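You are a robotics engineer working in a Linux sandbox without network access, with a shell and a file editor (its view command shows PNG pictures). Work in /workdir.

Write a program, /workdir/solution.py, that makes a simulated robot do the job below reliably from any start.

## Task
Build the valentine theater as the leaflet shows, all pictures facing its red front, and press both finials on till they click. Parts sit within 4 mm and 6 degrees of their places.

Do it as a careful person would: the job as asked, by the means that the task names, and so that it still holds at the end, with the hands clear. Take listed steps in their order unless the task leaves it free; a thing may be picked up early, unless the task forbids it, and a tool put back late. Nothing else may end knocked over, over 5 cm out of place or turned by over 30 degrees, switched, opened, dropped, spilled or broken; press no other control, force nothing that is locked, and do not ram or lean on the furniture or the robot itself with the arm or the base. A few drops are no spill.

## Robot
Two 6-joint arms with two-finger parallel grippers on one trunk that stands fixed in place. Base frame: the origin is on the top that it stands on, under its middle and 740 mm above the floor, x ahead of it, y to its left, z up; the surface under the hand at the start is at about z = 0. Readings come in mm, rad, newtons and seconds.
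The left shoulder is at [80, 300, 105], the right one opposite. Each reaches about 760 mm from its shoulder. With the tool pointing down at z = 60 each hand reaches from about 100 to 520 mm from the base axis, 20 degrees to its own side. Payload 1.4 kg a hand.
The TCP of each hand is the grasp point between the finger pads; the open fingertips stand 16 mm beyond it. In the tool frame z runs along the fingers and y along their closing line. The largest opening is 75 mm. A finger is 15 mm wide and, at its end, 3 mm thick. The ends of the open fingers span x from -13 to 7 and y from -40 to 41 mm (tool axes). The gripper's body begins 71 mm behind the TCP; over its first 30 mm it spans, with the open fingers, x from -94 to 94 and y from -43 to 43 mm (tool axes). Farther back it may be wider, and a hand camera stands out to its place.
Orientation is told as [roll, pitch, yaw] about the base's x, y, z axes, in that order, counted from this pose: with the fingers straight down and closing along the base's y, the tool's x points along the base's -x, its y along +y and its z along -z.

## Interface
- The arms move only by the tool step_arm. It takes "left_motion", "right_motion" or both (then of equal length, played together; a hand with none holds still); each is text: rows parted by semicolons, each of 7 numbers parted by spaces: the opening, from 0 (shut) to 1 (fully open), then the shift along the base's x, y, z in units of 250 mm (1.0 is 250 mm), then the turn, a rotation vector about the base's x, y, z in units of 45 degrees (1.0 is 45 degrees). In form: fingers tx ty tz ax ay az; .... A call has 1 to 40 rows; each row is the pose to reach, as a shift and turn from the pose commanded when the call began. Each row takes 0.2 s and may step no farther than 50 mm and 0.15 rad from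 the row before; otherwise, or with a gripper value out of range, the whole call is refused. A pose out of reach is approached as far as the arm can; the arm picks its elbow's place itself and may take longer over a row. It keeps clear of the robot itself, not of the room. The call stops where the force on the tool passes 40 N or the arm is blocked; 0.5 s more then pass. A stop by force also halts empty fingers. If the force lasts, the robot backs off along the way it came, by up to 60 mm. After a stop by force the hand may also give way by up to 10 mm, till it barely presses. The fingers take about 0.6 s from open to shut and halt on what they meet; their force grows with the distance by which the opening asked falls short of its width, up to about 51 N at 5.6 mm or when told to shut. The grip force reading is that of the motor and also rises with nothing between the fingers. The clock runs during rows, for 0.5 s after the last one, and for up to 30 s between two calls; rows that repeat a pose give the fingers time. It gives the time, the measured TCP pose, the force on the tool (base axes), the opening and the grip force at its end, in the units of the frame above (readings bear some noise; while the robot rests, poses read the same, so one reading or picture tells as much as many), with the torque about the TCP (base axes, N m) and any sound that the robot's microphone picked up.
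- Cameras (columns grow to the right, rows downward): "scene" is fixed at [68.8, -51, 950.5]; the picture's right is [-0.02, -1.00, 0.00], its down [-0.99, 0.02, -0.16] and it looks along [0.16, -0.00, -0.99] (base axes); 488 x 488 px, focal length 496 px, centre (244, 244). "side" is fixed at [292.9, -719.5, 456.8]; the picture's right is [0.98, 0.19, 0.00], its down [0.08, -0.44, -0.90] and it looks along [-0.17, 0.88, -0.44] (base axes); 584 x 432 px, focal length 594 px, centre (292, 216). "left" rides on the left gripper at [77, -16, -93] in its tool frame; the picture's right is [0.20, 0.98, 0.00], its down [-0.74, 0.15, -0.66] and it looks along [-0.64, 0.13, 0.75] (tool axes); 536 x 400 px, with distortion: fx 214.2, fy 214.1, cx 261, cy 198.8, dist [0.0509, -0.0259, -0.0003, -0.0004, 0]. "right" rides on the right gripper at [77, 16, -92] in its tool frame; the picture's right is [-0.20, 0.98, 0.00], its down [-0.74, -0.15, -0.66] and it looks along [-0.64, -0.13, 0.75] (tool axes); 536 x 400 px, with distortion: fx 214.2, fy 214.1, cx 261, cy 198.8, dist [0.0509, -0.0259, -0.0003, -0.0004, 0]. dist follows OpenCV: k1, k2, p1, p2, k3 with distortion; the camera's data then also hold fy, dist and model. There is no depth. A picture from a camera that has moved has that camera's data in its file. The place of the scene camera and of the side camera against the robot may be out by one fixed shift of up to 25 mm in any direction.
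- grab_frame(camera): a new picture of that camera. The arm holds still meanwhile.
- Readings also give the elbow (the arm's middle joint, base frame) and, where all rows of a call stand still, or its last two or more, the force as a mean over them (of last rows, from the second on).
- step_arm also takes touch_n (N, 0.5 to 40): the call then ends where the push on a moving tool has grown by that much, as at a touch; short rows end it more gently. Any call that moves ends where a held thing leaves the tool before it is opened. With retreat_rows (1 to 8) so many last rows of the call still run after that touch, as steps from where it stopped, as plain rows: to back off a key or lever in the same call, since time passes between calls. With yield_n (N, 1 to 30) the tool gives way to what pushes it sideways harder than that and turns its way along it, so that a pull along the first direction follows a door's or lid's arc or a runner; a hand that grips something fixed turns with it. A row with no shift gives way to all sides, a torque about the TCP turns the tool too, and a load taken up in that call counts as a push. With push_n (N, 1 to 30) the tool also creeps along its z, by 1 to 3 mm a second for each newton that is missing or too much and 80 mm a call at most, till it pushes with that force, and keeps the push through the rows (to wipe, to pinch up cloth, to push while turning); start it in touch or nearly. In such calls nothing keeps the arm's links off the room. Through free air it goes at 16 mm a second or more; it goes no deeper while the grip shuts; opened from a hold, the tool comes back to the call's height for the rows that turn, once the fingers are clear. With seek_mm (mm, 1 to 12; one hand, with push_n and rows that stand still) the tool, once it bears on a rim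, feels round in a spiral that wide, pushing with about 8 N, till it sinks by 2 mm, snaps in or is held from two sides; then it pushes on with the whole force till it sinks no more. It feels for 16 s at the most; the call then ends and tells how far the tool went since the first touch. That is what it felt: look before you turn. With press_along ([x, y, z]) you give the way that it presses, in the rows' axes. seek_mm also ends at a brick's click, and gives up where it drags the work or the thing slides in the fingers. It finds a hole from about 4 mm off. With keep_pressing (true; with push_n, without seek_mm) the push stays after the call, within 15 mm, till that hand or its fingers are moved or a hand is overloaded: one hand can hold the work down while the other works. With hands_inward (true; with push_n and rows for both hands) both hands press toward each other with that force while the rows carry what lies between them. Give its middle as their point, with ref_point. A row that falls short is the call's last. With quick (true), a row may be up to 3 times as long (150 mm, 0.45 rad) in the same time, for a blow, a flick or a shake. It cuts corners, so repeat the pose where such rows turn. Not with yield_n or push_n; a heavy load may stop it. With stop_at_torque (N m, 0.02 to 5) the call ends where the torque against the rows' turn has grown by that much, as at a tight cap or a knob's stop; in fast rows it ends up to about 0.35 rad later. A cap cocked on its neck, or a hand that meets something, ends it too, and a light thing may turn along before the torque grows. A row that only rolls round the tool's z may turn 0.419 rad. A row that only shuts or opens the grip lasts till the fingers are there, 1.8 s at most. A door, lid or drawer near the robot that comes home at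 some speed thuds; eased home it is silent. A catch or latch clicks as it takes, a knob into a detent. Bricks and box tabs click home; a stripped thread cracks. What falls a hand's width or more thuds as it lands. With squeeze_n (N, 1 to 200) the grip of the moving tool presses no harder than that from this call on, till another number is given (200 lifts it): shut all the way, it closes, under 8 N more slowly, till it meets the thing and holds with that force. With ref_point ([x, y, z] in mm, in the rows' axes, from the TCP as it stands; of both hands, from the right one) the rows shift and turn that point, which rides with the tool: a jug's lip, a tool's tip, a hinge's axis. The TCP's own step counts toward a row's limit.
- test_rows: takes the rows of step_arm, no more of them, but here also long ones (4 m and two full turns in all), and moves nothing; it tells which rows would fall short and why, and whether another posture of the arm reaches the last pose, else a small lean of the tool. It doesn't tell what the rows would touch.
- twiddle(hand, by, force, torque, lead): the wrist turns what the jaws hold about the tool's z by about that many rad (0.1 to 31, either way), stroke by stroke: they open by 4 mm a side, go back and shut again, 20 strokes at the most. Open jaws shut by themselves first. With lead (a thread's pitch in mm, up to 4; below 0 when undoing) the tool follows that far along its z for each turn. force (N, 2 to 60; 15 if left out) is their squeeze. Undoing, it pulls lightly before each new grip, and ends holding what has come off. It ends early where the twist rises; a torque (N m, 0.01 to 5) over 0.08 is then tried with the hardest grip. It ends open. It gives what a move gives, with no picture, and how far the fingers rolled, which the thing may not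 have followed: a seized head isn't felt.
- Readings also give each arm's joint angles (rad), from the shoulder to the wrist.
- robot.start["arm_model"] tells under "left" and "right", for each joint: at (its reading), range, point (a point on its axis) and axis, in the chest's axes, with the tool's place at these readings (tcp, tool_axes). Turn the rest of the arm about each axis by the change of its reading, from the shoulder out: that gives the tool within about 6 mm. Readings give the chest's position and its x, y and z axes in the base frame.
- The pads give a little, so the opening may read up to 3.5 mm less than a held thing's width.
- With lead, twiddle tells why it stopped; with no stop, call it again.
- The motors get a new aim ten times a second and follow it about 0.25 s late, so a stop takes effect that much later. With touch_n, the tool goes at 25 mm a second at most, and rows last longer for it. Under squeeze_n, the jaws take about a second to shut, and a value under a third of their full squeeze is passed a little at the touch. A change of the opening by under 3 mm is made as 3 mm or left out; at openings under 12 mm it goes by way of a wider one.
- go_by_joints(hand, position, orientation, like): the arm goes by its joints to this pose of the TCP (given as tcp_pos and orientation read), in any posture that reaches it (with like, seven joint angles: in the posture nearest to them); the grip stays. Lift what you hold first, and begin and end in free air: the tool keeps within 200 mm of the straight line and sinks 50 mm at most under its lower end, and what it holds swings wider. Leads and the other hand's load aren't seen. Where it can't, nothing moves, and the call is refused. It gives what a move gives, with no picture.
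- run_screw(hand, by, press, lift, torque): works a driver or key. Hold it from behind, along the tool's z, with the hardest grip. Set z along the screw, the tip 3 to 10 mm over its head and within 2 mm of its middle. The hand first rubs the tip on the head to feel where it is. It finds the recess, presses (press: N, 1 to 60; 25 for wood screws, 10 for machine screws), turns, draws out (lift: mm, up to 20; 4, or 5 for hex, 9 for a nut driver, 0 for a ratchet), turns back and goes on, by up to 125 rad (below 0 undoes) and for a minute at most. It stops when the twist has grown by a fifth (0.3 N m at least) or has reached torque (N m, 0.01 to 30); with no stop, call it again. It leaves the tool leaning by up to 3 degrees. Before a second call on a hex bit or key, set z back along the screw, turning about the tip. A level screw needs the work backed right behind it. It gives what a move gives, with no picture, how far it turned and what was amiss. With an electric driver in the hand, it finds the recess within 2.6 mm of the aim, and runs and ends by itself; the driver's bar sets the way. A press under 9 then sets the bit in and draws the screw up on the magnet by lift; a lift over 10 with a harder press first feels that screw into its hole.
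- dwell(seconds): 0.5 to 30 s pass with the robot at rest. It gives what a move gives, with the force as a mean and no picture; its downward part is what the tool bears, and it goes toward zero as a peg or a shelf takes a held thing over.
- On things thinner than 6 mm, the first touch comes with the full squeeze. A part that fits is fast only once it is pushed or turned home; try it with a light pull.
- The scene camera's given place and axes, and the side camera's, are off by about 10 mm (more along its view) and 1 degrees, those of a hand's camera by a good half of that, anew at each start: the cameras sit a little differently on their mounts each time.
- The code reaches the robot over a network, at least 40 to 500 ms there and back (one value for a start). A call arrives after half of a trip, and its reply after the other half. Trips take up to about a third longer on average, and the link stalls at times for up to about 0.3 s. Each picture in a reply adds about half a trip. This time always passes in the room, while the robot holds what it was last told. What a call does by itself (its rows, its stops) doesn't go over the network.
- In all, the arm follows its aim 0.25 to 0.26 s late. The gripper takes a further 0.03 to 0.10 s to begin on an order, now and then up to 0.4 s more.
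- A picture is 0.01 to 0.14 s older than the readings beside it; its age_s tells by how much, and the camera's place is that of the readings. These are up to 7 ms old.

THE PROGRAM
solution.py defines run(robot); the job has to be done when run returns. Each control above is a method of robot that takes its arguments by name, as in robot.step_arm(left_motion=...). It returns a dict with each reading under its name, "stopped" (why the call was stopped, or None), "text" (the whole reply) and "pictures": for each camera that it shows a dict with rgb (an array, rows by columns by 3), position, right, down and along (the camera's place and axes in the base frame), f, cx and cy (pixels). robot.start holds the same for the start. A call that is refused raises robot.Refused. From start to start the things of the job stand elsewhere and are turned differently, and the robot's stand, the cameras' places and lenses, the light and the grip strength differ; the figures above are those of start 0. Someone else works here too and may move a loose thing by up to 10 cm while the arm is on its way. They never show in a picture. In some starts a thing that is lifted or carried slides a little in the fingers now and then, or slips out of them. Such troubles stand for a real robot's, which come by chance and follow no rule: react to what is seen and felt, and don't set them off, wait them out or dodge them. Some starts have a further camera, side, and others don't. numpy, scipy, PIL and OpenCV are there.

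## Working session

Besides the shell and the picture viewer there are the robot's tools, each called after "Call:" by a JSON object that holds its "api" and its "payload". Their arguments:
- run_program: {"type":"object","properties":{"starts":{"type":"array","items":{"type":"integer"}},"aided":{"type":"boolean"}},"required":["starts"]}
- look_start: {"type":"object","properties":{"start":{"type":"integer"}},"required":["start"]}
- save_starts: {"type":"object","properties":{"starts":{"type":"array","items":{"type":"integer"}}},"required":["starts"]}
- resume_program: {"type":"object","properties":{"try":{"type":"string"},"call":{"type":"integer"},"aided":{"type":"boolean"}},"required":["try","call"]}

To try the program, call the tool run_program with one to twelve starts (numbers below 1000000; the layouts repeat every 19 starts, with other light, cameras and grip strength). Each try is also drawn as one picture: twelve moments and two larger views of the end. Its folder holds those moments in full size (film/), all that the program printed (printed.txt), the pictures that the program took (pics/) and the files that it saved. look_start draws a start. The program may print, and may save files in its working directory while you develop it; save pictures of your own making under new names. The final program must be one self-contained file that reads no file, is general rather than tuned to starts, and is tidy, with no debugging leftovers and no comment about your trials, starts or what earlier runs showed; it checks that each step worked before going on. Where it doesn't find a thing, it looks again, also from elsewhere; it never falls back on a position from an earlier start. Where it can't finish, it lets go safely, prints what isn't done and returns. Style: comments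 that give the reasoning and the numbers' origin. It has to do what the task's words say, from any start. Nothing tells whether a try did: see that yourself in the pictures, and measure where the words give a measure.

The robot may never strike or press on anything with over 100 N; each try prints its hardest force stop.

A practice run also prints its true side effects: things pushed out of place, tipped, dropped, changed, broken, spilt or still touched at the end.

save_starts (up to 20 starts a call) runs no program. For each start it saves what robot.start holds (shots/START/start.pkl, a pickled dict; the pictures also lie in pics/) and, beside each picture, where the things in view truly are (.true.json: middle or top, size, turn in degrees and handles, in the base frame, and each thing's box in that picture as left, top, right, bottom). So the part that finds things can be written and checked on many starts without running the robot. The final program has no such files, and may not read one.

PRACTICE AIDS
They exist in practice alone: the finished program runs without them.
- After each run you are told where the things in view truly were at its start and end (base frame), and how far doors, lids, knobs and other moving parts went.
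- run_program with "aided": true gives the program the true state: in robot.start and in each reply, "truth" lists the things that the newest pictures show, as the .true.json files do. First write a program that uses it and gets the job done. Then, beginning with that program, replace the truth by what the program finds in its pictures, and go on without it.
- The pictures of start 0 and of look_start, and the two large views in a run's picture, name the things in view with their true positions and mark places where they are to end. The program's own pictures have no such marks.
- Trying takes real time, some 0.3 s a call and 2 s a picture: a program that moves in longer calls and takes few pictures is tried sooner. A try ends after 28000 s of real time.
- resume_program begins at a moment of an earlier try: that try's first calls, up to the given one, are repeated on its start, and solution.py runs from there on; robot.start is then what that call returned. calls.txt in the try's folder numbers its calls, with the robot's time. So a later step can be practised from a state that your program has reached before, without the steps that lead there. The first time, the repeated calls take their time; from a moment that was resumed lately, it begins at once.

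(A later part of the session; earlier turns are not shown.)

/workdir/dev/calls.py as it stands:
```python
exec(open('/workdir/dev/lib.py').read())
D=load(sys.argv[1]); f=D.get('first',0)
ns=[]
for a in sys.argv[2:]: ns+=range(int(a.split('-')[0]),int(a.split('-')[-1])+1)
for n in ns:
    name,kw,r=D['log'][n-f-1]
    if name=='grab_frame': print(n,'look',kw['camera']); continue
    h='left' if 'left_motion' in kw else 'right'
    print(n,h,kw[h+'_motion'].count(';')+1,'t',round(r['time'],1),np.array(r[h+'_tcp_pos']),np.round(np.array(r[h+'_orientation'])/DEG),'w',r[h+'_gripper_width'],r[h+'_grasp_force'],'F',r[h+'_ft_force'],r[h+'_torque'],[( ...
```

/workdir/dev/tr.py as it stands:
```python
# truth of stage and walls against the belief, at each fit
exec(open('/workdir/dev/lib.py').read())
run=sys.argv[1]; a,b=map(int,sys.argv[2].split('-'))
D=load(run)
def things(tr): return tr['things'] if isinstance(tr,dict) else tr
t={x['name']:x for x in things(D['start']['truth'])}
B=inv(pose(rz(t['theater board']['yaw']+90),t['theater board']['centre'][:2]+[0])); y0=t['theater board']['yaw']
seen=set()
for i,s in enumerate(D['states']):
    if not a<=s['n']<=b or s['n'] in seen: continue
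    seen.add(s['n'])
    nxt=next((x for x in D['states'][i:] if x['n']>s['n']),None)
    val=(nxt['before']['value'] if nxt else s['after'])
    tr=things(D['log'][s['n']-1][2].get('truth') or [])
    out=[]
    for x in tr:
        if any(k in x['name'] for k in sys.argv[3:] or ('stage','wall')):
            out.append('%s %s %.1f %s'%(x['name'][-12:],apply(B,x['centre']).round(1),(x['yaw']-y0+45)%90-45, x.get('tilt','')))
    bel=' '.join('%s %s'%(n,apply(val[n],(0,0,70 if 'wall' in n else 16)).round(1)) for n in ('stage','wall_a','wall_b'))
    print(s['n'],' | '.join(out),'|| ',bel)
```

```bash
cd /workdir; cat src/c_vision.py
```

```text
# ---------------------------------------------------------------- pictures
# Picture points (uv) are counted from the optical centre and free of distortion, until pixels are read.

class View:
    """One picture, and where its camera is believed to be (T: the axes right, down and along)."""

    def __init__(self, name, picture):
        self.name = name
        self.image = np.ascontiguousarray(picture['rgb'], np.float32) / 128
        # The darkest twentieth of a well-lit picture is under 70.  In an overexposed one light colours merge.
        self.gain = max(1.0, np.percentile(picture['rgb'], 5) / 70) ** 1.25
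        self.blank = minimum_filter(picture['rgb'].min(2), 9) > 240
        self.f = np.array([picture['f'], picture.get('fy', picture['f'])], float)
        self.centre = np.array([picture['cx'], picture['cy']], float) - 0.5
        self.dist = np.array(picture.get('dist', np.zeros(5)), float)
        U, _, V = np.linalg.svd(np.array([picture['right'], picture['down'], picture['along']], float).T)
        self.T = pose(U @ V, picture['position'])

    def project(self, points):
        local = (np.asarray(points, float) - self.T[:3, 3]) @ self.T[:3, :3]
        return local[..., :2] / np.maximum(local[..., 2:], 1e-3) * self.f, local[..., 2]

    def pixels(self, uv):
        x, y = uv[..., 0] / self.f[0], uv[..., 1] / self.f[1]
        k1, k2, p1, p2, k3 = self.dist[:5]
        r2 = np.minimum(x * x + y * y, 2.9)  # beyond the picture's corners the polynomial would fold back
        gain = 1 + r2 * (k1 + r2 * (k2 + r2 * k3))
        return np.stack([x * gain + 2 * p1 * x * y + p2 * (r2 + 2 * x * x),
                         y * gain + 2 * p2 * x * y + p1 * (r2 + 2 * y * y)], -1) * self.f + self.centre

    def inside(self, uv, rim=1):
        p = self.pixels(uv)
        return ((p > rim) & (p < np.array(self.image.shape[1::-1]) - 1 - rim)).all(-1)

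    def shows(self, uv):
        """Whether these points are in the picture, and not in a blank white part of it."""
        inside = self.inside(uv, 4)
        column, row = (self.pixels(uv) * inside[:, None]).astype(int).T
        return inside & ~self.blank[row, column]

    def read(self, uv):
        p = self.pixels(uv).astype(np.float32)
        return cv2.remap(self.image, p[..., 0], p[..., 1], cv2.INTER_LINEAR, borderMode=cv2.BORDER_REPLICATE)


def cast(view, uv, bodies):
    """Depth, colour and the body's number (-1: nothing, -2: unpainted) along the rays through uv.
    bodies: name -> (solids, pose)."""
    rays = np.c_[uv / view.f, np.ones(len(uv))] @ view.T[:3, :3].T
    depth, owner = np.full(len(uv), np.inf), np.full(len(uv), -1)
    colour = np.tile(np.array(COLOURS['room'], float), (len(uv), 1))
    u, v = np.ascontiguousarray(uv.T)
    for number, (solids, T) in enumerate(bodies.values()):
        eye = (view.T[:3, 3] - T[:3, 3]) @ T[:3, :3]
        for solid in solids:
            corners, z = view.project(apply(T, solid.points))
            if z.max() < 5:
                continue
            low, high = corners.min(0), corners.max(0)
            i = np.flatnonzero((u >= low[0]) & (u <= high[0]) & (v >= low[1]) & (v <= high[1]) | (z.min() < 5))
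            if not len(i):
                continue
            normals = solid.normals @ T[:3, :3].T
            slope = rays[i] @ normals.T
            facing = slope < -1e-9
            reach = -(solid.normals @ eye + solid.offsets) / np.where(facing, slope, np.maximum(slope, 1e-9))
            entries = np.where(facing, reach, -np.inf)
            face, entry = entries.argmax(1), entries.max(1)
            hit = (entry > 5) & (entry < np.where(facing, np.inf, reach).min(1)) & (entry < depth[i])
            depth[i[hit]], owner[i[hit]] = entry[hit], (number if solid.painted else -2)
            colour[i[hit]] = (solid.colours * (0.7 + 0.3 * normals[:, 2:]))[face[hit]]  # the light comes from above
    return depth, colour, owner


HALF = 10  # a profile across an edge has this many half-pixel steps to each side
WINDOW = np.exp(-0.5 * ((np.arange(2 * HALF - 1) - HALF + 1) / 4.8) ** 2).astype(np.float32)


class Edges:
    """Points on the edges of the named bodies that should show in a view, each with the colour steps that the
    model expects across it."""

    def __init__(self, view, bodies, names, spacing=6.0):
        self.view = view
        A, B, body = self.segments(view, bodies, names)
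        (a, za), (b, zb) = view.project(A), view.project(B)
        length = np.linalg.norm(b - a, axis=1)
        count = np.where(length > 1.5, np.maximum(1, length // spacing), 0).astype(int)
        line = np.repeat(np.arange(len(a)), count)
        s = (np.arange(len(line)) - np.repeat(np.cumsum(count) - count, count) + 0.5) / count[line]
        uv = a[line] + (b - a)[line] * s[:, None]
        s = s * za[line] / (s * za[line] + (1 - s) * zb[line])  # the same share, in space
        z = za[line] + (zb - za)[line] * s
        across = (b - a)[line, ::-1] * [-1, 1] / length[line, None]
        i = np.flatnonzero(view.shows(uv))
        depth = cast(view, np.r_[uv[i] + 0.02 * across[i], uv[i] - 0.02 * across[i]], bodies)[0]
        i = i[depth.reshape(2, -1).max(0) > z[i] - 0.4]
        steps = (np.arange(2 * HALF) - HALF + 0.5) / 2
        depth, colour, owner = cast(view, (uv[i, None] + across[i, None] * steps[:, None]).reshape(-1, 2), bodies)
        depth, owner = depth.reshape(-1, 2 * HALF), owner.reshape(-1, 2 * HALF)
        jumps = np.diff(np.log(np.minimum(colour * view.gain, 255) + 25).reshape(-1, 2 * HALF, 3), axis=1)
        # Leave out edges without contrast, those in a crowd, and those that run close behind another thing's outline.
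        behind = ((owner != body[line[i], None]) & (depth < z[i, None] - 4))[:, HALF - 5:HALF + 5].any(1)
        sizes = np.linalg.norm(jumps, axis=2)
        keep = (sizes[:, HALF - 1] > 0.13) & ((sizes > 0.1).sum(1) < 5) & ~(owner == -2).any(1) & ~behind
        i, self.contrast = i[keep], sizes[keep, HALF - 1]
        self.uv, self.across, self.line, self.z = uv[i], across[i], line[i], z[i]
        self.body = np.array(list(bodies))[body[self.line]]
        self.points = A[self.line] + (B - A)[self.line] * s[i, None]
        template = gaussian_filter1d(jumps[keep], 2.0, axis=1, mode='constant')  # the lenses blur by about a pixel
        self.template = template / np.sqrt((template ** 2).sum(2) @ WINDOW)[:, None, None]
        # How many pixels each point goes across its edge for a millimetre along each axis.
        self.pull = np.c_[self.across * view.f, -(self.across * self.uv).sum(1)] / self.z[:, None] @ view.T[:3, :3].T

    @staticmethod
    def segments(view, bodies, names):
        """The ends and body numbers of the edges that face the camera, cut off 30 mm before it."""
        rows = [np.zeros((0, 7))]
        for number, (name, (solids, T)) in enumerate(bodies.items()):
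            eye = (view.T[:3, 3] - T[:3, 3]) @ T[:3, :3]
            for solid in solids if name in names else ():
                shown = (solid.normals @ eye + solid.offsets > 0)[solid.edges[:, 2:]].sum(1)
                ends = apply(T, solid.points)[solid.edges[shown == 1 if solid.smooth else shown >= 1, :2]]
                rows.append(np.c_[ends.reshape(-1, 6), np.full(len(ends), number)])
        rows = np.concatenate(rows)
        rows = rows[np.maximum(view.project(rows[:, :3])[1], view.project(rows[:, 3:6])[1]) > 31]
        A, B = rows[:, :3], rows[:, 3:6]
        za, zb = view.project(A)[1][:, None], view.project(B)[1][:, None]
        cut = A + (B - A) * (30 - za) / (zb - za + 1e-9)
        return np.where(za < 30, cut, A), np.where(zb < 30, cut, B), rows[:, 6].astype(int)

    def moves(self, origin):
        """How far each point goes across its edge for a twist about origin."""
        return np.c_[self.pull, np.cross(self.points - origin, self.pull)]

    def match(self, reach):
        """Finds, up to reach pixels to either side of each point, the places that look like its edge."""
        k = self.middle = int(2 * reach) + 2
        steps = (np.arange(2 * (HALF + k)) - HALF - k + 0.5) / 2
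        line = self.uv[:, None] + self.across[:, None] * steps[:, None]
        along = self.across[:, None, ::-1] * [1, -1]
        real = sum(self.view.read(line + along * o) for o in range(-2, 3)) / 5
        level = gaussian_filter1d(real, 4.0, axis=1)[:, HALF:HALF + 2 * k + 1] + 0.2
        real = gaussian_filter1d(np.diff(real, axis=1), 1.2, axis=1)
        windows = np.lib.stride_tricks.sliding_window_view
        template = (self.template * WINDOW[:, None]).astype(np.float32)
        dots = np.einsum('nsck,nkc->nsc', windows(real, len(WINDOW), axis=1), template)
        energy = (windows(real ** 2, len(WINDOW), axis=1) @ WINDOW / level ** 2).sum(2)
        # The likeness is taken on relative steps, which light and colour cast don't change; the place on the
        # plain ones, which don't draw it toward the dark side.
        inside = self.view.inside(line[:, HALF:HALF + 2 * k + 1])
        likeness = (dots / level).sum(2) / np.sqrt(energy + 0.06 ** 2) * inside
        d = dots.sum(2)
        before, here, after = d[:, :-2], d[:, 1:-1], d[:, 2:]
        self.merit = np.pad((here > before) & (here >= after), ((0, 0), (1, 1))) * (likeness > 0.35) * likeness ** 2
        self.offset = np.tile((np.arange(2 * k + 1) - k) / 2, (len(d), 1))
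        peak = 0.25 * (after - before) / np.maximum(2 * here - before - after, 1e-6)  # of a parabola through the three
        self.offset[:, 1:-1] += np.clip(peak, -0.25, 0.25)

    def pick(self, expected, width):
        """Each point's best match within about width of the expected offset: its offset, and its merit (0 to 1)."""
        merit = self.merit * np.exp(-0.5 * ((self.offset - expected[:, None]) / width) ** 2)
        return self.offset[np.arange(len(merit)), merit.argmax(1)], merit.max(1)

    def search(self, i, J, start, cov, rng):
        """The change of state, likely under cov, that lays most of the points i on matching edges.  J tells how
        the state moves them, start their offsets so far.  Random guesses, ever closer round the best ones."""
        values, vectors = np.linalg.eigh(cov)
        L = vectors * np.sqrt(np.maximum(values, 0))
        _, sizes, V = np.linalg.svd(J @ L / math.sqrt(len(J)), full_matrices=False)
        sizes = sizes[:int(np.clip((sizes > 0.4).sum(), 1, 8))]
        L = L @ V[:len(sizes)].T
        guesses = np.r_[np.zeros((1, len(sizes))), 1.2 * rng.normal(size=(3000, len(sizes)))]
        width = max(1.0, 0.22 * sizes[0])
        every = slice(None, None, 1 + len(i) // 400)
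        for _ in range(6):
            table = gaussian_filter1d(self.merit[i[every]], 2 * width, axis=1, mode='constant') * 5 * width
            table -= table.mean(1, keepdims=True)
            column = np.rint(2 * (guesses @ (J[every] @ L).T + start[every])).astype(int) + self.middle
            gain = table[np.arange(len(table)), np.clip(column, 0, 2 * self.middle)].mean(1)
            gain = gain - 0.003 * (guesses ** 2).sum(1)
            guesses = np.repeat(guesses[np.argsort(-gain)[:24]], 40, 0)
            guesses[1:] += rng.normal(size=guesses[1:].shape) * np.minimum(0.5 * width / sizes, 0.6)
            width = max(0.8, 0.7 * width)
        return L @ guesses[0]


def overhead(view, z, xs, ys, step):
    """The picture redrawn as a map of the level z; rows go along x and columns along y."""
    X, Y = np.meshgrid(np.arange(*xs, step), np.arange(*ys, step), indexing='ij')
    uv, depth = view.project(np.stack([X, Y, np.full(X.shape, z)], -1))
    return view.read(uv) * (view.inside(uv) & (depth > 0))[..., None], X, Y


def red_plates(view, z, size, xs, ys, count):
    """The poses, best first, at which a level red plate of this size may lie at the height z."""
    image, X, Y = overhead(view, z, xs, ys, 3.0)
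    r, g, b = np.moveaxis(image + 0.05, -1, 0)
    red = np.clip((r / np.maximum(g, b) - 1.4) / 0.4, 0, 1).astype(np.float32)  # the paint has 2, wood 1.25
    u, v = np.meshgrid(*[np.arange(-135, 136, 3.0)] * 2, indexing='ij')
    best, turn = np.full(red.shape, -1.0), np.zeros(red.shape)
    for degrees in range(-90, 90, 3):
        c, s = math.cos(degrees * DEG), math.sin(degrees * DEG)
        out = np.maximum(np.abs(c * u + s * v) - size[0] / 2, np.abs(c * v - s * u) - size[1] / 2)
        plate, rim = out < 0, (out > 3) & (out < 18)
        kernel = (plate / plate.sum() - rim / rim.sum()).astype(np.float32)
        score = cv2.filter2D(red, -1, kernel, borderType=cv2.BORDER_CONSTANT)
        turn[score > best] = degrees
        best = np.maximum(best, score)
    found = []
    while len(found) < count and best.max() > 0.25:
        i = np.unravel_index(best.argmax(), best.shape)
        found.append(pose(rz(turn[i]), (X[i], Y[i], 0)))
        best[np.hypot(X - X[i], Y - Y[i]) < 45] = 0
    return found


def hue(rgb):
    """What is left of a colour without its brightness."""
    logs = np.log(np.asarray(rgb, np.float32) + 12)
    return logs - logs.mean(-1, keepdims=True)


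def bare(view, points, bodies):
    """Whether the bare board or table should show in line with each of these points, and the colour there."""
    uv, depth = view.project(points)
    _, colour, owner = cast(view, uv, bodies)
    ground = [k for k, name in enumerate(bodies) if name in ('board', 'room')]
    return np.isin(owner, ground) & view.inside(uv) & (depth > 0), colour


def cover(view, bodies, solids, colour, rests, middle, radius, step):
    """How much of a loose thing's outline shows its colour instead of the ground's (-1 to 1), for each of the
    poses that it can rest in, shifted over a square grid round middle.  bodies is all else, which may hide it
    or have its colour."""
    z = apply(rests[0], np.concatenate([solid.points for solid in solids]))[:, 2].mean()
    rim = int(max(np.abs(solid.points).max() for solid in solids) * 1.7 / step) + 2
    n = int(radius / step) + rim
    image, X, Y = overhead(view, z, *[(c - n * step, c + (n + 0.5) * step) for c in middle[:2]], step)
    ground, expected = bare(view, np.c_[X.ravel(), Y.ravel(), np.full(X.size, z)], bodies)
    ground, expected = ground.reshape(X.shape), hue(expected).reshape(image.shape)
    change, wanted = hue(128 * image) - expected, hue(COLOURS[colour]) - expected
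    change -= np.median(change[ground], axis=0) if ground.any() else 0  # the camera's colour cast
    share = (change * wanted).sum(-1) / np.maximum((wanted ** 2).sum(-1), 1e-3)
    astray = np.linalg.norm(change - share[..., None] * wanted, axis=-1) > 0.2
    # The ground stays under a share of 0.15, and in a pale picture the thing has 0.5.  Glints on the gold are
    # up to 9 mm wide and have the ground's hue; what may be one counts half.
    evidence = (np.clip((share - 0.27) / 0.12, -1, 1) * ~astray * ground).astype(np.float32)
    glint = cv2.getStructuringElement(cv2.MORPH_ELLIPSE, (1 + 2 * round(5 / step),) * 2)
    evidence = np.maximum(evidence, np.minimum(cv2.morphologyEx(evidence, cv2.MORPH_CLOSE, glint), 0.5)) * ground
    eye, outlines = view.T[:3, 3] - (*middle[:2], 0), np.zeros((len(rests), 2 * rim + 1, 2 * rim + 1), np.float32)
    for rest, outline in zip(rests, outlines):
        for solid in solids:
            rays = apply(rest, solid.points) - eye
            flat = (eye[:2] + rays[:, :2] * (z - eye[2]) / np.minimum(rays[:, 2:], -1)) / step + rim
            cv2.fillConvexPoly(outline, cv2.convexHull(np.rint(16 * flat[:, ::-1]).astype(np.int32)), 1, shift=4)
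    sums = [cv2.filter2D(evidence, -1, outline)[rim:-rim, rim:-rim] for outline in outlines]
    return np.array(sums) / max(1, outlines[0].sum())
```

```bash
cd /workdir; sed -n 1,62p src/b_model.py; sed -n 156,200p src/b_model.py
```

```text
# ---------------------------------------------------------------- the kit and the hand
# Sizes were measured by fitting these shapes to many close views.  Colours need only be about right: they
# tell which way an edge's contrast goes.

COLOURS = dict(table=(158, 147, 130), room=(165, 158, 143), paper=(210, 201, 180), black=(80, 77, 73),
               board=(196, 172, 132), holder=(178, 155, 118), stage=(200, 160, 114), slot=(122, 94, 70),
               red=(172, 77, 78), hole=(85, 58, 54), wall=(248, 229, 196), hearts=(227, 199, 186),
               groove=(95, 86, 75), peg=(215, 160, 100), gold=(165, 127, 65), heart=(227, 193, 112),
               rim=(200, 188, 170), back=(175, 150, 122), pink=(235, 188, 180), yellow=(215, 188, 105),
               curtain=(155, 72, 74), blue=(150, 190, 212), green=(112, 143, 108),
               cat=(218, 202, 185), cut=(160, 148, 132), dress=(172, 80, 90))


class Solid:
    """The convex hull of some points.  Without a colour it only hides what is behind it.  Of a smooth one
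    just the outline shows.  xp='red' paints the face that looks along +x, yn='red' the one along -y."""

    def __init__(self, points, colour, smooth=False, edges=True, **faces):
        self.points = np.array(points, float)
        hull = ConvexHull(self.points)
        _, first, face = np.unique(np.round(hull.equations, 4) + 0.0, axis=0, return_index=True, return_inverse=True)
        self.normals, self.offsets = hull.equations[first, :3], hull.equations[first, 3]
        self.smooth, self.painted = smooth, colour is not None
        self.colours = np.tile(np.array(COLOURS[colour or 'black'], float), (len(first), 1))
        for (axis, sign), paint in faces.items():
            self.colours[self.normals[:, 'xyz'.index(axis)] * (1 if sign == 'p' else -1) > 0.9] = COLOURS[paint]
        face = face.ravel()
        found = [(*np.delete(corners, k), face[i], face[j]) for i, corners in enumerate(hull.simplices)
                 for k, j in enumerate(hull.neighbors[i]) if face[i] < face[j]]
        self.edges = np.array(found if edges and self.painted else [], int).reshape(-1, 4)  # 2 points, 2 faces


def box(xs, ys, zs, colour, **more):
    return Solid([(x, y, z) for x in xs for y in ys for z in zs], colour, **more)


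def lathe(profile, colour, x=0, y=0, sides=16):
    """An upright round solid from (radius, height) pairs."""
    turns = np.arange(sides) * 2 * math.pi / sides
    points = [(x + r * math.cos(a), y + r * math.sin(a), z) for r, z in profile for a in turns]
    return Solid(points, colour, smooth=True)


def cutout(outline, colour, xs=(-1.5, 1.5), **more):
    """A convex piece of sheet, or of the print on it, from its (y, z) outline."""
    return Solid([(x, y, z) for y, z in outline for x in xs], colour, **more)


class Shape:
    """What a thing looks like (solids), and the boxes (x, y and z ranges) that the arms keep clear of."""

    def __init__(self, solids, *boxes):
        self.solids = solids
        self.boxes = np.array(boxes, float).reshape(-1, 3, 2)

    def cloud(self):
        """Points throughout the boxes, at most 16 mm apart."""
        grids = [np.meshgrid(*[np.linspace(a, b, 2 + int((b - a) / 16)) for a, b in ranges]) for ranges in self.boxes]
        return np.concatenate([np.stack(g, -1).reshape(-1, 3) for g in grids])




SHAPES = dict(board=board_shape(), stage=stage_shape(), wall_a=wall_shape(), wall_b=wall_shape(), roof=roof_shape(),
              finial_a=finial_shape(), finial_b=finial_shape(), cat=cat_shape(), heart=heart_shape(),
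              **{colour: card_shape(colour) for colour in CARDS})
# The table, the room's wall behind the leaflet, and the cloth to the left of the board.
SHAPES['room'] = Shape([box((-450, 420), (-700, 700), (-20, 0), 'table', edges=False)],
                       ((-900, 900), (-900, 900), (-50, 0)), ((400, 450), (-900, 900), (0, 900)),
                       ((-140, 160), (335, 540), (0, 55)), ((330, 375), (-215, 215), (0, 265)))
# The leaflet, in a frame whose x runs up its slope.
SHAPES['leaflet'] = Shape([box((0, 325), (-210, 210), (-3, 0), 'paper', edges=False)],
                          ((0, 327), (-220, 220), (-40, 2)))
LEAFLET = pose(ry(-54.2), (168, 0, 0))

PADS = np.array([0, 0, 5.0])  # the middle between the pads, in the tool frame
# A finger's cross-sections in the tool frame: z, then its x range, then its y range outward from the pad.
FINGER = np.array([(13.6, -6, 6.5, -0.2, 2.3), (-13.7, -28, 7.1, 0.5, 6.8), (-32, -43.7, 7.2, 1.4, 14.4),
                   (-53.4, -90, 7.3, 2.3, 23.2)])


def finger_solids(side):
    return [Solid([(x, side * y, z) for z, *ranges in FINGER[k:k + 2] for x in ranges[:2] for y in ranges[2:]], 'black')
            for k in range(3)] + [box((-95, 8), (side * 2, side * 26), (-72, -52), None)]


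def finger_cloud():
    """Points on the finger that lies on the tool's +y side."""
    points = []
    for z in (15.5, 9, 2, -5, -13, -22, -32, -42, -52, -62):
        back, front, inner, outer = (np.interp(-z, -FINGER[:, 0], FINGER[:, k]) for k in range(1, 5))
        points += [(x, y, z) for x in np.linspace(back, front, 2 + int((front - back) / 14)) for y in (inner, outer)]
    return np.array(points)


FINGERS = {side: finger_solids(side) for side in (-1, 1)}
FINGER_CLOUD = finger_cloud()
PALM = [box((-94, 8), (-47, 47), (-90, -59), None), box((-88, -12), (-31, 31), (-200, -90), None)]
STALK = [Solid([(x + a, y + b, z + c) for x, y, z, r in ((-15, 0, -127, 6), (82, 0, -112, 28))
                for a in (-r, r) for b in (-r, r) for c in (-r, r)], None)]
# Balls (x, y, z, radius) round the rails, the motor and the camera's stalk.
PALM_BALLS = np.array([(x, y, -75, 16) for x in (-78, -55, -32, -9) for y in (-31, -10, 10, 31)]
                      + [(-44, 0, -105, 33), (-44, 0, -135, 33), (-80, 0, -103, 19),
                         (10, 0, -123, 13), (40, 0, -118, 16)], float)
```

```bash
cd /workdir; export OMP_NUM_THREADS=1; grep -n "PLAN\|trouble\|recover\|width" runs/020_start88/said.txt | cut -c1-170 | head; python3 dev/calls.py 020_start88 66-70 | cut -c1-150; python3 dev/tr.py 020_start88 60-80 wall | cut -c1-100; echo; sed -n 4,14p runs/015_start33/said.txt | cut -c1-170; tail -2 runs/015_start33/printed.txt | cut -c1-200; python3 dev/tr.py 015_start33 28-60 wall | cut -c1-100
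```

```text
5:[21] PLAN wall_a left hd0 t60 at(0, 0, 98) 0 False (array([131.05, -37.49]), -102) (3.16, 1)
8:[27] width 12.5 53.0 [-0.3, 0.6, -0.3] [-0.45  0.09  0.4  -0.05  0.06 -0.  ]
20:[56] PLAN wall_a right hd180 t30 at(0, 0, 98) 0 False None 3.16
23:[65] width 12.5 52.5 [-1.1, -1.0, 0.0] [ 0.35  0.22  0.26 -0.19  0.2  -0.02]
27:[68] trouble a part slipped out of the right hand
29:[73] recover [  0.06 171.  ] [33.24 16.83 30.01] [ 0.2  -0.28 -1.59  0.77  0.54  0.  ]
66 right 4 t 160.3 [473.5   3.  141.3] [ -1. -33.  78.] w 12.5 53.1 F [2.7, 0.5, -0.5] [0.0, 0.0, 0.01] [] 
67 look right
68 right 29 t 166.6 [383.9  58.  191.9] [  7. -26.   5.] w 0.0 38.6 F [-1.3, -0.5, -0.6] [-0.02, -0.01, 0.03] [('stopped in row 17 (right hand)', 'the
69 right 3 t 168.0 [383.6  58.2 192.1] [  7. -26.   5.] w 34.0 0.0 F [0.0, -0.4, -0.4] [0.0, -0.03, -0.01] [] 
70 right 3 t 169.2 [388.1  63.  212.2] [ 10. -28.   4.] w 34.0 0.2 F [-0.7, -1.1, -1.3] [0.1, -0.1, -0.03] [] 
63 ed side wall [131. -37.  76.] -11.0 0 | ed side wall [ 72. 230.  76.] 0.0 0 ||  stage [ 0.3 -0.2 
67 ed side wall [130. -38.  99.] -11.0 0 | ed side wall [ 72. 230.  76.] 0.0 0 ||  stage [ 0.3 -0.2 
73 ed side wall [15. 69. 33.] -17.0 90 | ed side wall [ 72. 230.  76.] 0.0 0 ||  stage [ 0.2 -0.2 16

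[21] mark wall_a
[21] PLAN wall_a left hd0 t60 at(0, 0, 106) 0 False (array([118.89, -43.99]), -99)
[23] approach wall_a [  0.64 170.  ] [-0.04 -0.01  0.04  0.01  0.01  0.  ]
[26] approach wall_a [  0.72 203.  ] [-0.03  0.01  0.01  0.    0.02  0.11]
[28] width 12.5 54.2 [-0.7, -0.3, -0.1] [-0.89  0.23  0.26 -0.12 -0.1  -0.05]
[30] WIDE wall_a 15 [  0.37 263.  ] [  0.5 214. ] [-5.16 -2.7  -0.08 -0.38  2.79  1.43]
[30] lifted 22 [  0.5 214. ] [ 3.09 -1.86 -5.15 -0.14  3.11 -0.06] 5.7
[30] bring 1.96 0
[32] mark wall_a over
[34] EARLY 27.4 [0.9, 3.3, 7.2]
[37] check [  0.49 311.  ] moved [ 6.78 -0.52 -6.26  0.1   3.29 -0.48] since taken [32.45 -2.56 -0.7 ]
[559] TROUBLE the finial_a is not where it was seen
[745] DONE set()
30 ed side wall [ 66. 149.  77.] 0.0 1 | ed side wall [ 72. 230.  76.] 0.0 0 ||  stage [ 0.1 -0.2 16
37 ed side wall [119. -42.  84.] -8.0 1 | ed side wall [ 72. 230.  76.] 0.0 0 ||  stage [ 0.1  0.  1
40 ed side wall [117. -45.  80.] -7.0 1 | ed side wall [ 72. 230.  76.] 0.0 0 ||  stage [ 0.1  0.  1
44 ed side wall [118. -44.  85.] -7.0 1 | ed side wall [ 72. 230.  76.] 0.0 0 ||  stage [ 0.1 -0.1 1
56 ed side wall [119. -43.  76.] -7.0 0 | ed side wall [ 72. 230.  76.] 0.0 0 ||  stage [ 0.1 -0.  1
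59 ed side wall [119. -43.  76.] -7.0 0 | ed side wall [ 72. 230.  76.] 0.0 0 ||  stage [ 0.1 -0.2 1
```

```bash
cd /workdir; ls; ls src; wc -l src/*.py; diff -r src src_031 && echo same
```

```text
dev
pics
runs
shots
solution.py
src
src_013
src_016
src_019
src_020
src_021
src_022
src_023
src_026
src_031
src_pre
start0
tmp
a_geom.py
b_model.py
c_vision.py
d_arm.py
e_belief.py
f_space.py
g_hands.py
h_survey.py
i_eyes.py
j_grasps.py
k_job.py
   101 src/a_geom.py
   200 src/b_model.py
   260 src/c_vision.py
    81 src/d_arm.py
   206 src/e_belief.py
   124 src/f_space.py
   160 src/g_hands.py
    59 src/h_survey.py
   113 src/i_eyes.py
   209 src/j_grasps.py
   610 src/k_job.py
  2123 total
same
```

```bash
cd /workdir; cat src/a_geom.py src/b_model.py
```

```text
"""Builds the valentine theater.

The arms' readings are off by millimetres and degrees, and the parts fit with about 0.4 mm to a side.  So all
is measured by eye: a model of the kit is laid over the edges in every picture, and one Kalman filter learns
from that where the parts are and how each arm errs.  What is left over is found by feel.

Lengths are in mm.  Places are told in the board's frame: the origin on the table under the board's middle,
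x from the red front toward the leaflet, y to the left, z up.  A part's own frame has its origin in the middle
of its foot, and the board's axes when it stands with its picture to the front.
"""
import contextlib
import copy
import functools
import itertools
import math

import cv2
import numpy as np
from scipy.ndimage import gaussian_filter1d, minimum_filter
from scipy.optimize import linprog
from scipy.spatial import ConvexHull
from scipy.spatial.transform import Rotation

# ---------------------------------------------------------------- poses
# A pose is a 4 x 4 matrix; a twist is a shift and a rotation vector, six numbers.

DEG = math.pi / 180
DOWN = np.diag([-1.0, 1.0, -1.0])  # the tool's axes with the fingers straight down


def rot(vector):
    return cv2.Rodrigues(np.asarray(vector, float))[0]


def rx(degrees):
    return rot([degrees * DEG, 0, 0])


def ry(degrees):
    return rot([0, degrees * DEG, 0])


def rz(degrees):
    return rot([0, 0, degrees * DEG])


def pose(R=None, at=(0, 0, 0)):
    T = np.eye(4)
    if R is not None:
        T[:3, :3] = R
    T[:3, 3] = at
    return T


def shift(x, y, z):
    return pose(None, (x, y, z))


def inv(T):
    return pose(T[:3, :3].T, -T[:3, :3].T @ T[:3, 3])


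def apply(T, points):
    return np.asarray(points, float) @ T[:3, :3].T + T[:3, 3]


def nudge(T, twist):
    """T shifted, and turned about its own origin."""
    return pose(rot(twist[3:]) @ T[:3, :3], T[:3, 3] + twist[:3])


def gap(A, B):
    """The twist that nudges B onto A."""
    return np.r_[A[:3, 3] - B[:3, 3], Rotation.from_matrix(A[:3, :3] @ B[:3, :3].T).as_rotvec()]


def carry(arm):
    """Turns a twist about one point into the twist about a second point, which lies at arm from the first."""
    M = np.eye(6)
    M[:3, 3:] = [[0, arm[2], -arm[1]], [-arm[2], 0, arm[0]], [arm[1], -arm[0], 0]]
    return M


def both(R):
    """Turns a twist's two halves by R."""
    return np.kron(np.eye(2), R)


def spread(mm, degrees):
    """The covariance of a twist with these standard deviations (one for all axes, or three)."""
    return np.diag(np.r_[np.ones(3) * mm, np.ones(3) * degrees * DEG] ** 2)


def heading(T):
    return math.atan2(T[1, 0], T[0, 0]) / DEG


def norm(vector):
    return float(np.linalg.norm(vector))


# ---------------------------------------------------------------- the kit and the hand
# Sizes were measured by fitting these shapes to many close views.  Colours need only be about right: they
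# tell which way an edge's contrast goes.

COLOURS = dict(table=(158, 147, 130), room=(165, 158, 143), paper=(210, 201, 180), black=(80, 77, 73),
               board=(196, 172, 132), holder=(178, 155, 118), stage=(200, 160, 114), slot=(122, 94, 70),
               red=(172, 77, 78), hole=(85, 58, 54), wall=(248, 229, 196), hearts=(227, 199, 186),
               groove=(95, 86, 75), peg=(215, 160, 100), gold=(165, 127, 65), heart=(227, 193, 112),
               rim=(200, 188, 170), back=(175, 150, 122), pink=(235, 188, 180), yellow=(215, 188, 105),
               curtain=(155, 72, 74), blue=(150, 190, 212), green=(112, 143, 108),
               cat=(218, 202, 185), cut=(160, 148, 132), dress=(172, 80, 90))


class Solid:
    """The convex hull of some points.  Without a colour it only hides what is behind it.  Of a smooth one
    just the outline shows.  xp='red' paints the face that looks along +x, yn='red' the one along -y."""

    def __init__(self, points, colour, smooth=False, edges=True, **faces):
        self.points = np.array(points, float)
        hull = ConvexHull(self.points)
        _, first, face = np.unique(np.round(hull.equations, 4) + 0.0, axis=0, return_index=True, return_inverse=True)
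        self.normals, self.offsets = hull.equations[first, :3], hull.equations[first, 3]
        self.smooth, self.painted = smooth, colour is not None
        self.colours = np.tile(np.array(COLOURS[colour or 'black'], float), (len(first), 1))
        for (axis, sign), paint in faces.items():
            self.colours[self.normals[:, 'xyz'.index(axis)] * (1 if sign == 'p' else -1) > 0.9] = COLOURS[paint]
        face = face.ravel()
        found = [(*np.delete(corners, k), face[i], face[j]) for i, corners in enumerate(hull.simplices)
                 for k, j in enumerate(hull.neighbors[i]) if face[i] < face[j]]
        self.edges = np.array(found if edges and self.painted else [], int).reshape(-1, 4)  # 2 points, 2 faces


def box(xs, ys, zs, colour, **more):
    return Solid([(x, y, z) for x in xs for y in ys for z in zs], colour, **more)


def lathe(profile, colour, x=0, y=0, sides=16):
    """An upright round solid from (radius, height) pairs."""
    turns = np.arange(sides) * 2 * math.pi / sides
    points = [(x + r * math.cos(a), y + r * math.sin(a), z) for r, z in profile for a in turns]
    return Solid(points, colour, smooth=True)


def cutout(outline, colour, xs=(-1.5, 1.5), **more):
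    """A convex piece of sheet, or of the print on it, from its (y, z) outline."""
    return Solid([(x, y, z) for y, z in outline for x in xs], colour, **more)


class Shape:
    """What a thing looks like (solids), and the boxes (x, y and z ranges) that the arms keep clear of."""

    def __init__(self, solids, *boxes):
        self.solids = solids
        self.boxes = np.array(boxes, float).reshape(-1, 3, 2)

    def cloud(self):
        """Points throughout the boxes, at most 16 mm apart."""
        grids = [np.meshgrid(*[np.linspace(a, b, 2 + int((b - a) / 16)) for a, b in ranges]) for ranges in self.boxes]
        return np.concatenate([np.stack(g, -1).reshape(-1, 3) for g in grids])


BOARD_TOP, SLOT_FLOOR, STAGE_TOP, WALL_TOP, ROOF_TOP = 6.0, 12.0, 26.0, 134.3, 138.8
MIDDLE, WALL_Y, PEG_Y, GROOVE_STEP = 10.1, 63.5, 66.1, 22.0  # of the built theater
BALL_Z = 24.4  # the middle of a finial's ball
RACK = dict(pink=-25, yellow=13, curtain=51, blue=89, green=127)  # x of the cards' holders, which are at y = -195
CARDS = ('blue', 'yellow', 'green', 'pink', 'curtain')  # the leaflet's steps 3 to 7, from the back to the front


def stage_shape():
    # The top edges are rounded, so the slots' rims show 0.8 mm under the top.
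    z, y0, y1, x0, x1 = (SLOT_FLOOR, 25.2), 56.64, 70.36, -51.9, 72.1
    return Shape([box((-86, 82), (-82, 82), (BOARD_TOP, SLOT_FLOOR), 'stage'),
                  box((-72, x1), (-y1, y1), (BOARD_TOP, SLOT_FLOOR + 0.05), 'slot', edges=False),
                  box((x0, x1), (-y0, y0), z, 'stage', yp='slot', yn='slot'),
                  box((x1, 82), (-y1, y1), z, 'stage', xn='slot'),
                  box((x0, 82), (y1, 82), z, 'stage', yn='slot'),
                  box((x0, 82), (-82, -y1), z, 'stage', yp='slot'),
                  box((-86, x0), (-18.5, 82), z, 'red', yn='hole', xp='hole'),
                  box((-86, x0), (-82, -41.5), z, 'red', yp='hole', xp='hole'),
                  box((-86, -71.85), (-41.5, -18.5), z, 'red', xp='hole'),
                  box((-68.3, x0), (-41.5, -18.5), z, 'red', xn='hole')],
                 ((-86, 82), (-82, 82), (BOARD_TOP, STAGE_TOP)))


def board_shape():
    solids = [box((-160, 160), (-300, 300), (0, BOARD_TOP), 'board')]
    for s in (-1, 1):
        solids += [box((37, 107), (y + 7.8 * s, y + 15.6 * s), (BOARD_TOP, 16.7), 'holder') for y in (150, 230)]
        solids += [box((x + 2.1 * s, x + 8.1 * s), (y - 11, y + 11), (BOARD_TOP, 18.1), 'holder')
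                   for x in RACK.values() for y in (-240, -150)]
        solids += [box((-100 + 2.1 * s, -100 + 8.1 * s), (y - 14, y + 14), (BOARD_TOP, 16), 'holder', edges=False)
                   for y in (-188, -262)]
    holders = [((37, 107), (y - 16, y + 16), (0, 17)) for y in (150, 230)]
    holders += [((-108, -92), (y - 14, y + 14), (0, 16)) for y in (-188, -262)]
    holders += [((x - 8, x + 8), (y - 11, y + 11), (0, 18)) for x in RACK.values() for y in (-240, -150)]
    return Shape(solids, ((-160, 160), (-300, 300), (0, BOARD_TOP)), *holders)


def wall_shape():
    cuts = [-61.9] + [k * GROOVE_STEP + s * 1.68 for k in range(-2, 3) for s in (-1, 1)] + [61.9]
    ribs = [box(cuts[2 * k:2 * k + 2], (-6.44, -0.8), (15, 122.3), 'wall',
                xn='groove' if k > 0 else 'wall', xp='groove' if k < 5 else 'wall') for k in range(6)]
    return Shape(ribs + [box((-61.9, 61.9), (-0.8, 6.72), (0, 122.3), 'wall', yp='hearts', yn='groove'),
                         box((-61.9, 61.9), (-6.44, -0.8), (0, 15), 'wall', zp='groove'),
                         lathe([(3.55, 122.3), (3.55, 136.5), (2.8, 138.8), (1.2, 140)], 'peg', y=2.6)],
                 ((-62, 62), (-6.5, 6.5), (0, 122)), ((-3.5, 3.5), (-1, 6), (122, 140)))


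def roof_shape():
    z = (4.45, 20)
    return Shape([box((-65.9, 65.9), (-80.2, 80.2), (0, 4.45), 'red'),
                  box((-8.9, 8.9), (10.3, 30.1), z, 'red', yn='hole'),
                  box((-8.9, 8.9), (-30.1, -10.3), z, 'red', yp='hole'),
                  box((1.9, 8.9), (-10.3, 10.3), z, 'red', xn='hole'),
                  box((-8.9, -1.9), (-10.3, 10.3), z, 'red', xp='hole'),
                  box((-1.9, 1.9), (-10.3, 10.3), (4.45, 4.6), 'hole', edges=False)]
                 + [lathe([(4.36, 3), (4.36, 4.47)], 'slot', y=y) for y in (-66.2, 66.2)],
                 ((-66, 66), (-80, 80), (0, 4.5)), ((-9, 9), (-30, 30), (4.5, 20.5)))


def card_shape(colour):
    return Shape([box((-1.5, 1.5), (-62, 62), (0, 108.1), 'rim', xn=colour, xp='back')],
                 ((-1.5, 1.5), (-62, 62), (0, 108)))


def finial_shape():
    ball = [(9.95 * math.sin(a), BALL_Z - 9.95 * math.cos(a)) for a in np.radians(np.arange(30, 180, 20))]
    return Shape([lathe(ball, 'gold'), lathe([(8, 0), (8, 13), (5.3, 17)], 'gold')],
                 ((-7, 7), (-7, 7), (0, 15)), ((-9.5, 9.5), (-9.5, 9.5), (15, 34)))


def cat_shape():
    def mirrored(*half):
        return [(s * y, z) for y, z in half for s in (-1, 1)]

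    sheet = (mirrored((11, 0), (11, 18.9)), mirrored((4.9, 18.9), (4.9, 29)), mirrored((7, 29), (10, 32), (9.2, 45)),
             mirrored((9.2, 45), (11.4, 49.5), (8.3, 58)), mirrored((7.4, 58), (7.4, 67)),
             [(9.6, 66.5), (9, 71.5), (2, 74.5), (-6, 74), (-11.2, 70), (-9.5, 67)],
             [(-8, 29), (-12, 30), (-13.3, 36), (-9, 38)])
    printed = ((mirrored((6.5, 30.2), (8.9, 33), (8, 45)), 'dress'),
               (mirrored((8, 45), (10.1, 49.3), (7.3, 56.5), (4.5, 58)), 'dress'),
               (mirrored((5.9, 40.7), (5.9, 50.2)), 'cat'), (mirrored((1.3, 50.2), (4.2, 58.1)), 'cat'),
               ([(8.3, 67.8), (7, 71.5), (1, 73.2), (-5.5, 72.6), (-9.7, 70), (-9, 68.8)], 'dress'))
    return Shape([cutout(piece, 'cut', xn='cat', xp='back') for piece in sheet]
                 + [cutout(piece, colour, (-1.52 - 0.01 * k, -1.5)) for k, (piece, colour) in enumerate(printed)],
                 ((-1.5, 1.5), (-11.4, 11.4), (0, 75)))


def heart_shape():
    arc = np.radians(np.linspace(-43, 150, 10))
    lobe = [(11.7 + 13.1 * math.cos(a), 45.2 + 13.1 * math.sin(a)) for a in arc] + [(0, 14)]
    return Shape([cutout([(-10, 0), (10, 0), (10, 25), (-10, 25)], 'heart')]
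                 + [cutout([(s * y, z) for y, z in lobe], 'heart') for s in (-1, 1)],
                 ((-1.5, 1.5), (-10, 10), (0, 26)), ((-1.5, 1.5), (-25, 25), (26, 58.5)))


SHAPES = dict(board=board_shape(), stage=stage_shape(), wall_a=wall_shape(), wall_b=wall_shape(), roof=roof_shape(),
              finial_a=finial_shape(), finial_b=finial_shape(), cat=cat_shape(), heart=heart_shape(),
              **{colour: card_shape(colour) for colour in CARDS})
# The table, the room's wall behind the leaflet, and the cloth to the left of the board.
SHAPES['room'] = Shape([box((-450, 420), (-700, 700), (-20, 0), 'table', edges=False)],
                       ((-900, 900), (-900, 900), (-50, 0)), ((400, 450), (-900, 900), (0, 900)),
                       ((-140, 160), (335, 540), (0, 55)), ((330, 375), (-215, 215), (0, 265)))
# The leaflet, in a frame whose x runs up its slope.
SHAPES['leaflet'] = Shape([box((0, 325), (-210, 210), (-3, 0), 'paper', edges=False)],
                          ((0, 327), (-220, 220), (-40, 2)))
LEAFLET = pose(ry(-54.2), (168, 0, 0))

PADS = np.array([0, 0, 5.0])  # the middle between the pads, in the tool frame
# A finger's cross-sections in the tool frame: z, then its x range, then its y range outward from the pad.
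FINGER = np.array([(13.6, -6, 6.5, -0.2, 2.3), (-13.7, -28, 7.1, 0.5, 6.8), (-32, -43.7, 7.2, 1.4, 14.4),
                   (-53.4, -90, 7.3, 2.3, 23.2)])


def finger_solids(side):
    return [Solid([(x, side * y, z) for z, *ranges in FINGER[k:k + 2] for x in ranges[:2] for y in ranges[2:]], 'black')
            for k in range(3)] + [box((-95, 8), (side * 2, side * 26), (-72, -52), None)]


def finger_cloud():
    """Points on the finger that lies on the tool's +y side."""
    points = []
    for z in (15.5, 9, 2, -5, -13, -22, -32, -42, -52, -62):
        back, front, inner, outer = (np.interp(-z, -FINGER[:, 0], FINGER[:, k]) for k in range(1, 5))
        points += [(x, y, z) for x in np.linspace(back, front, 2 + int((front - back) / 14)) for y in (inner, outer)]
    return np.array(points)


FINGERS = {side: finger_solids(side) for side in (-1, 1)}
FINGER_CLOUD = finger_cloud()
PALM = [box((-94, 8), (-47, 47), (-90, -59), None), box((-88, -12), (-31, 31), (-200, -90), None)]
STALK = [Solid([(x + a, y + b, z + c) for x, y, z, r in ((-15, 0, -127, 6), (82, 0, -112, 28))
                for a in (-r, r) for b in (-r, r) for c in (-r, r)], None)]
# Balls (x, y, z, radius) round the rails, the motor and the camera's stalk.
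PALM_BALLS = np.array([(x, y, -75, 16) for x in (-78, -55, -32, -9) for y in (-31, -10, 10, 31)]
                      + [(-44, 0, -105, 33), (-44, 0, -135, 33), (-80, 0, -103, 19),
                         (10, 0, -123, 13), (40, 0, -118, 16)], float)
```

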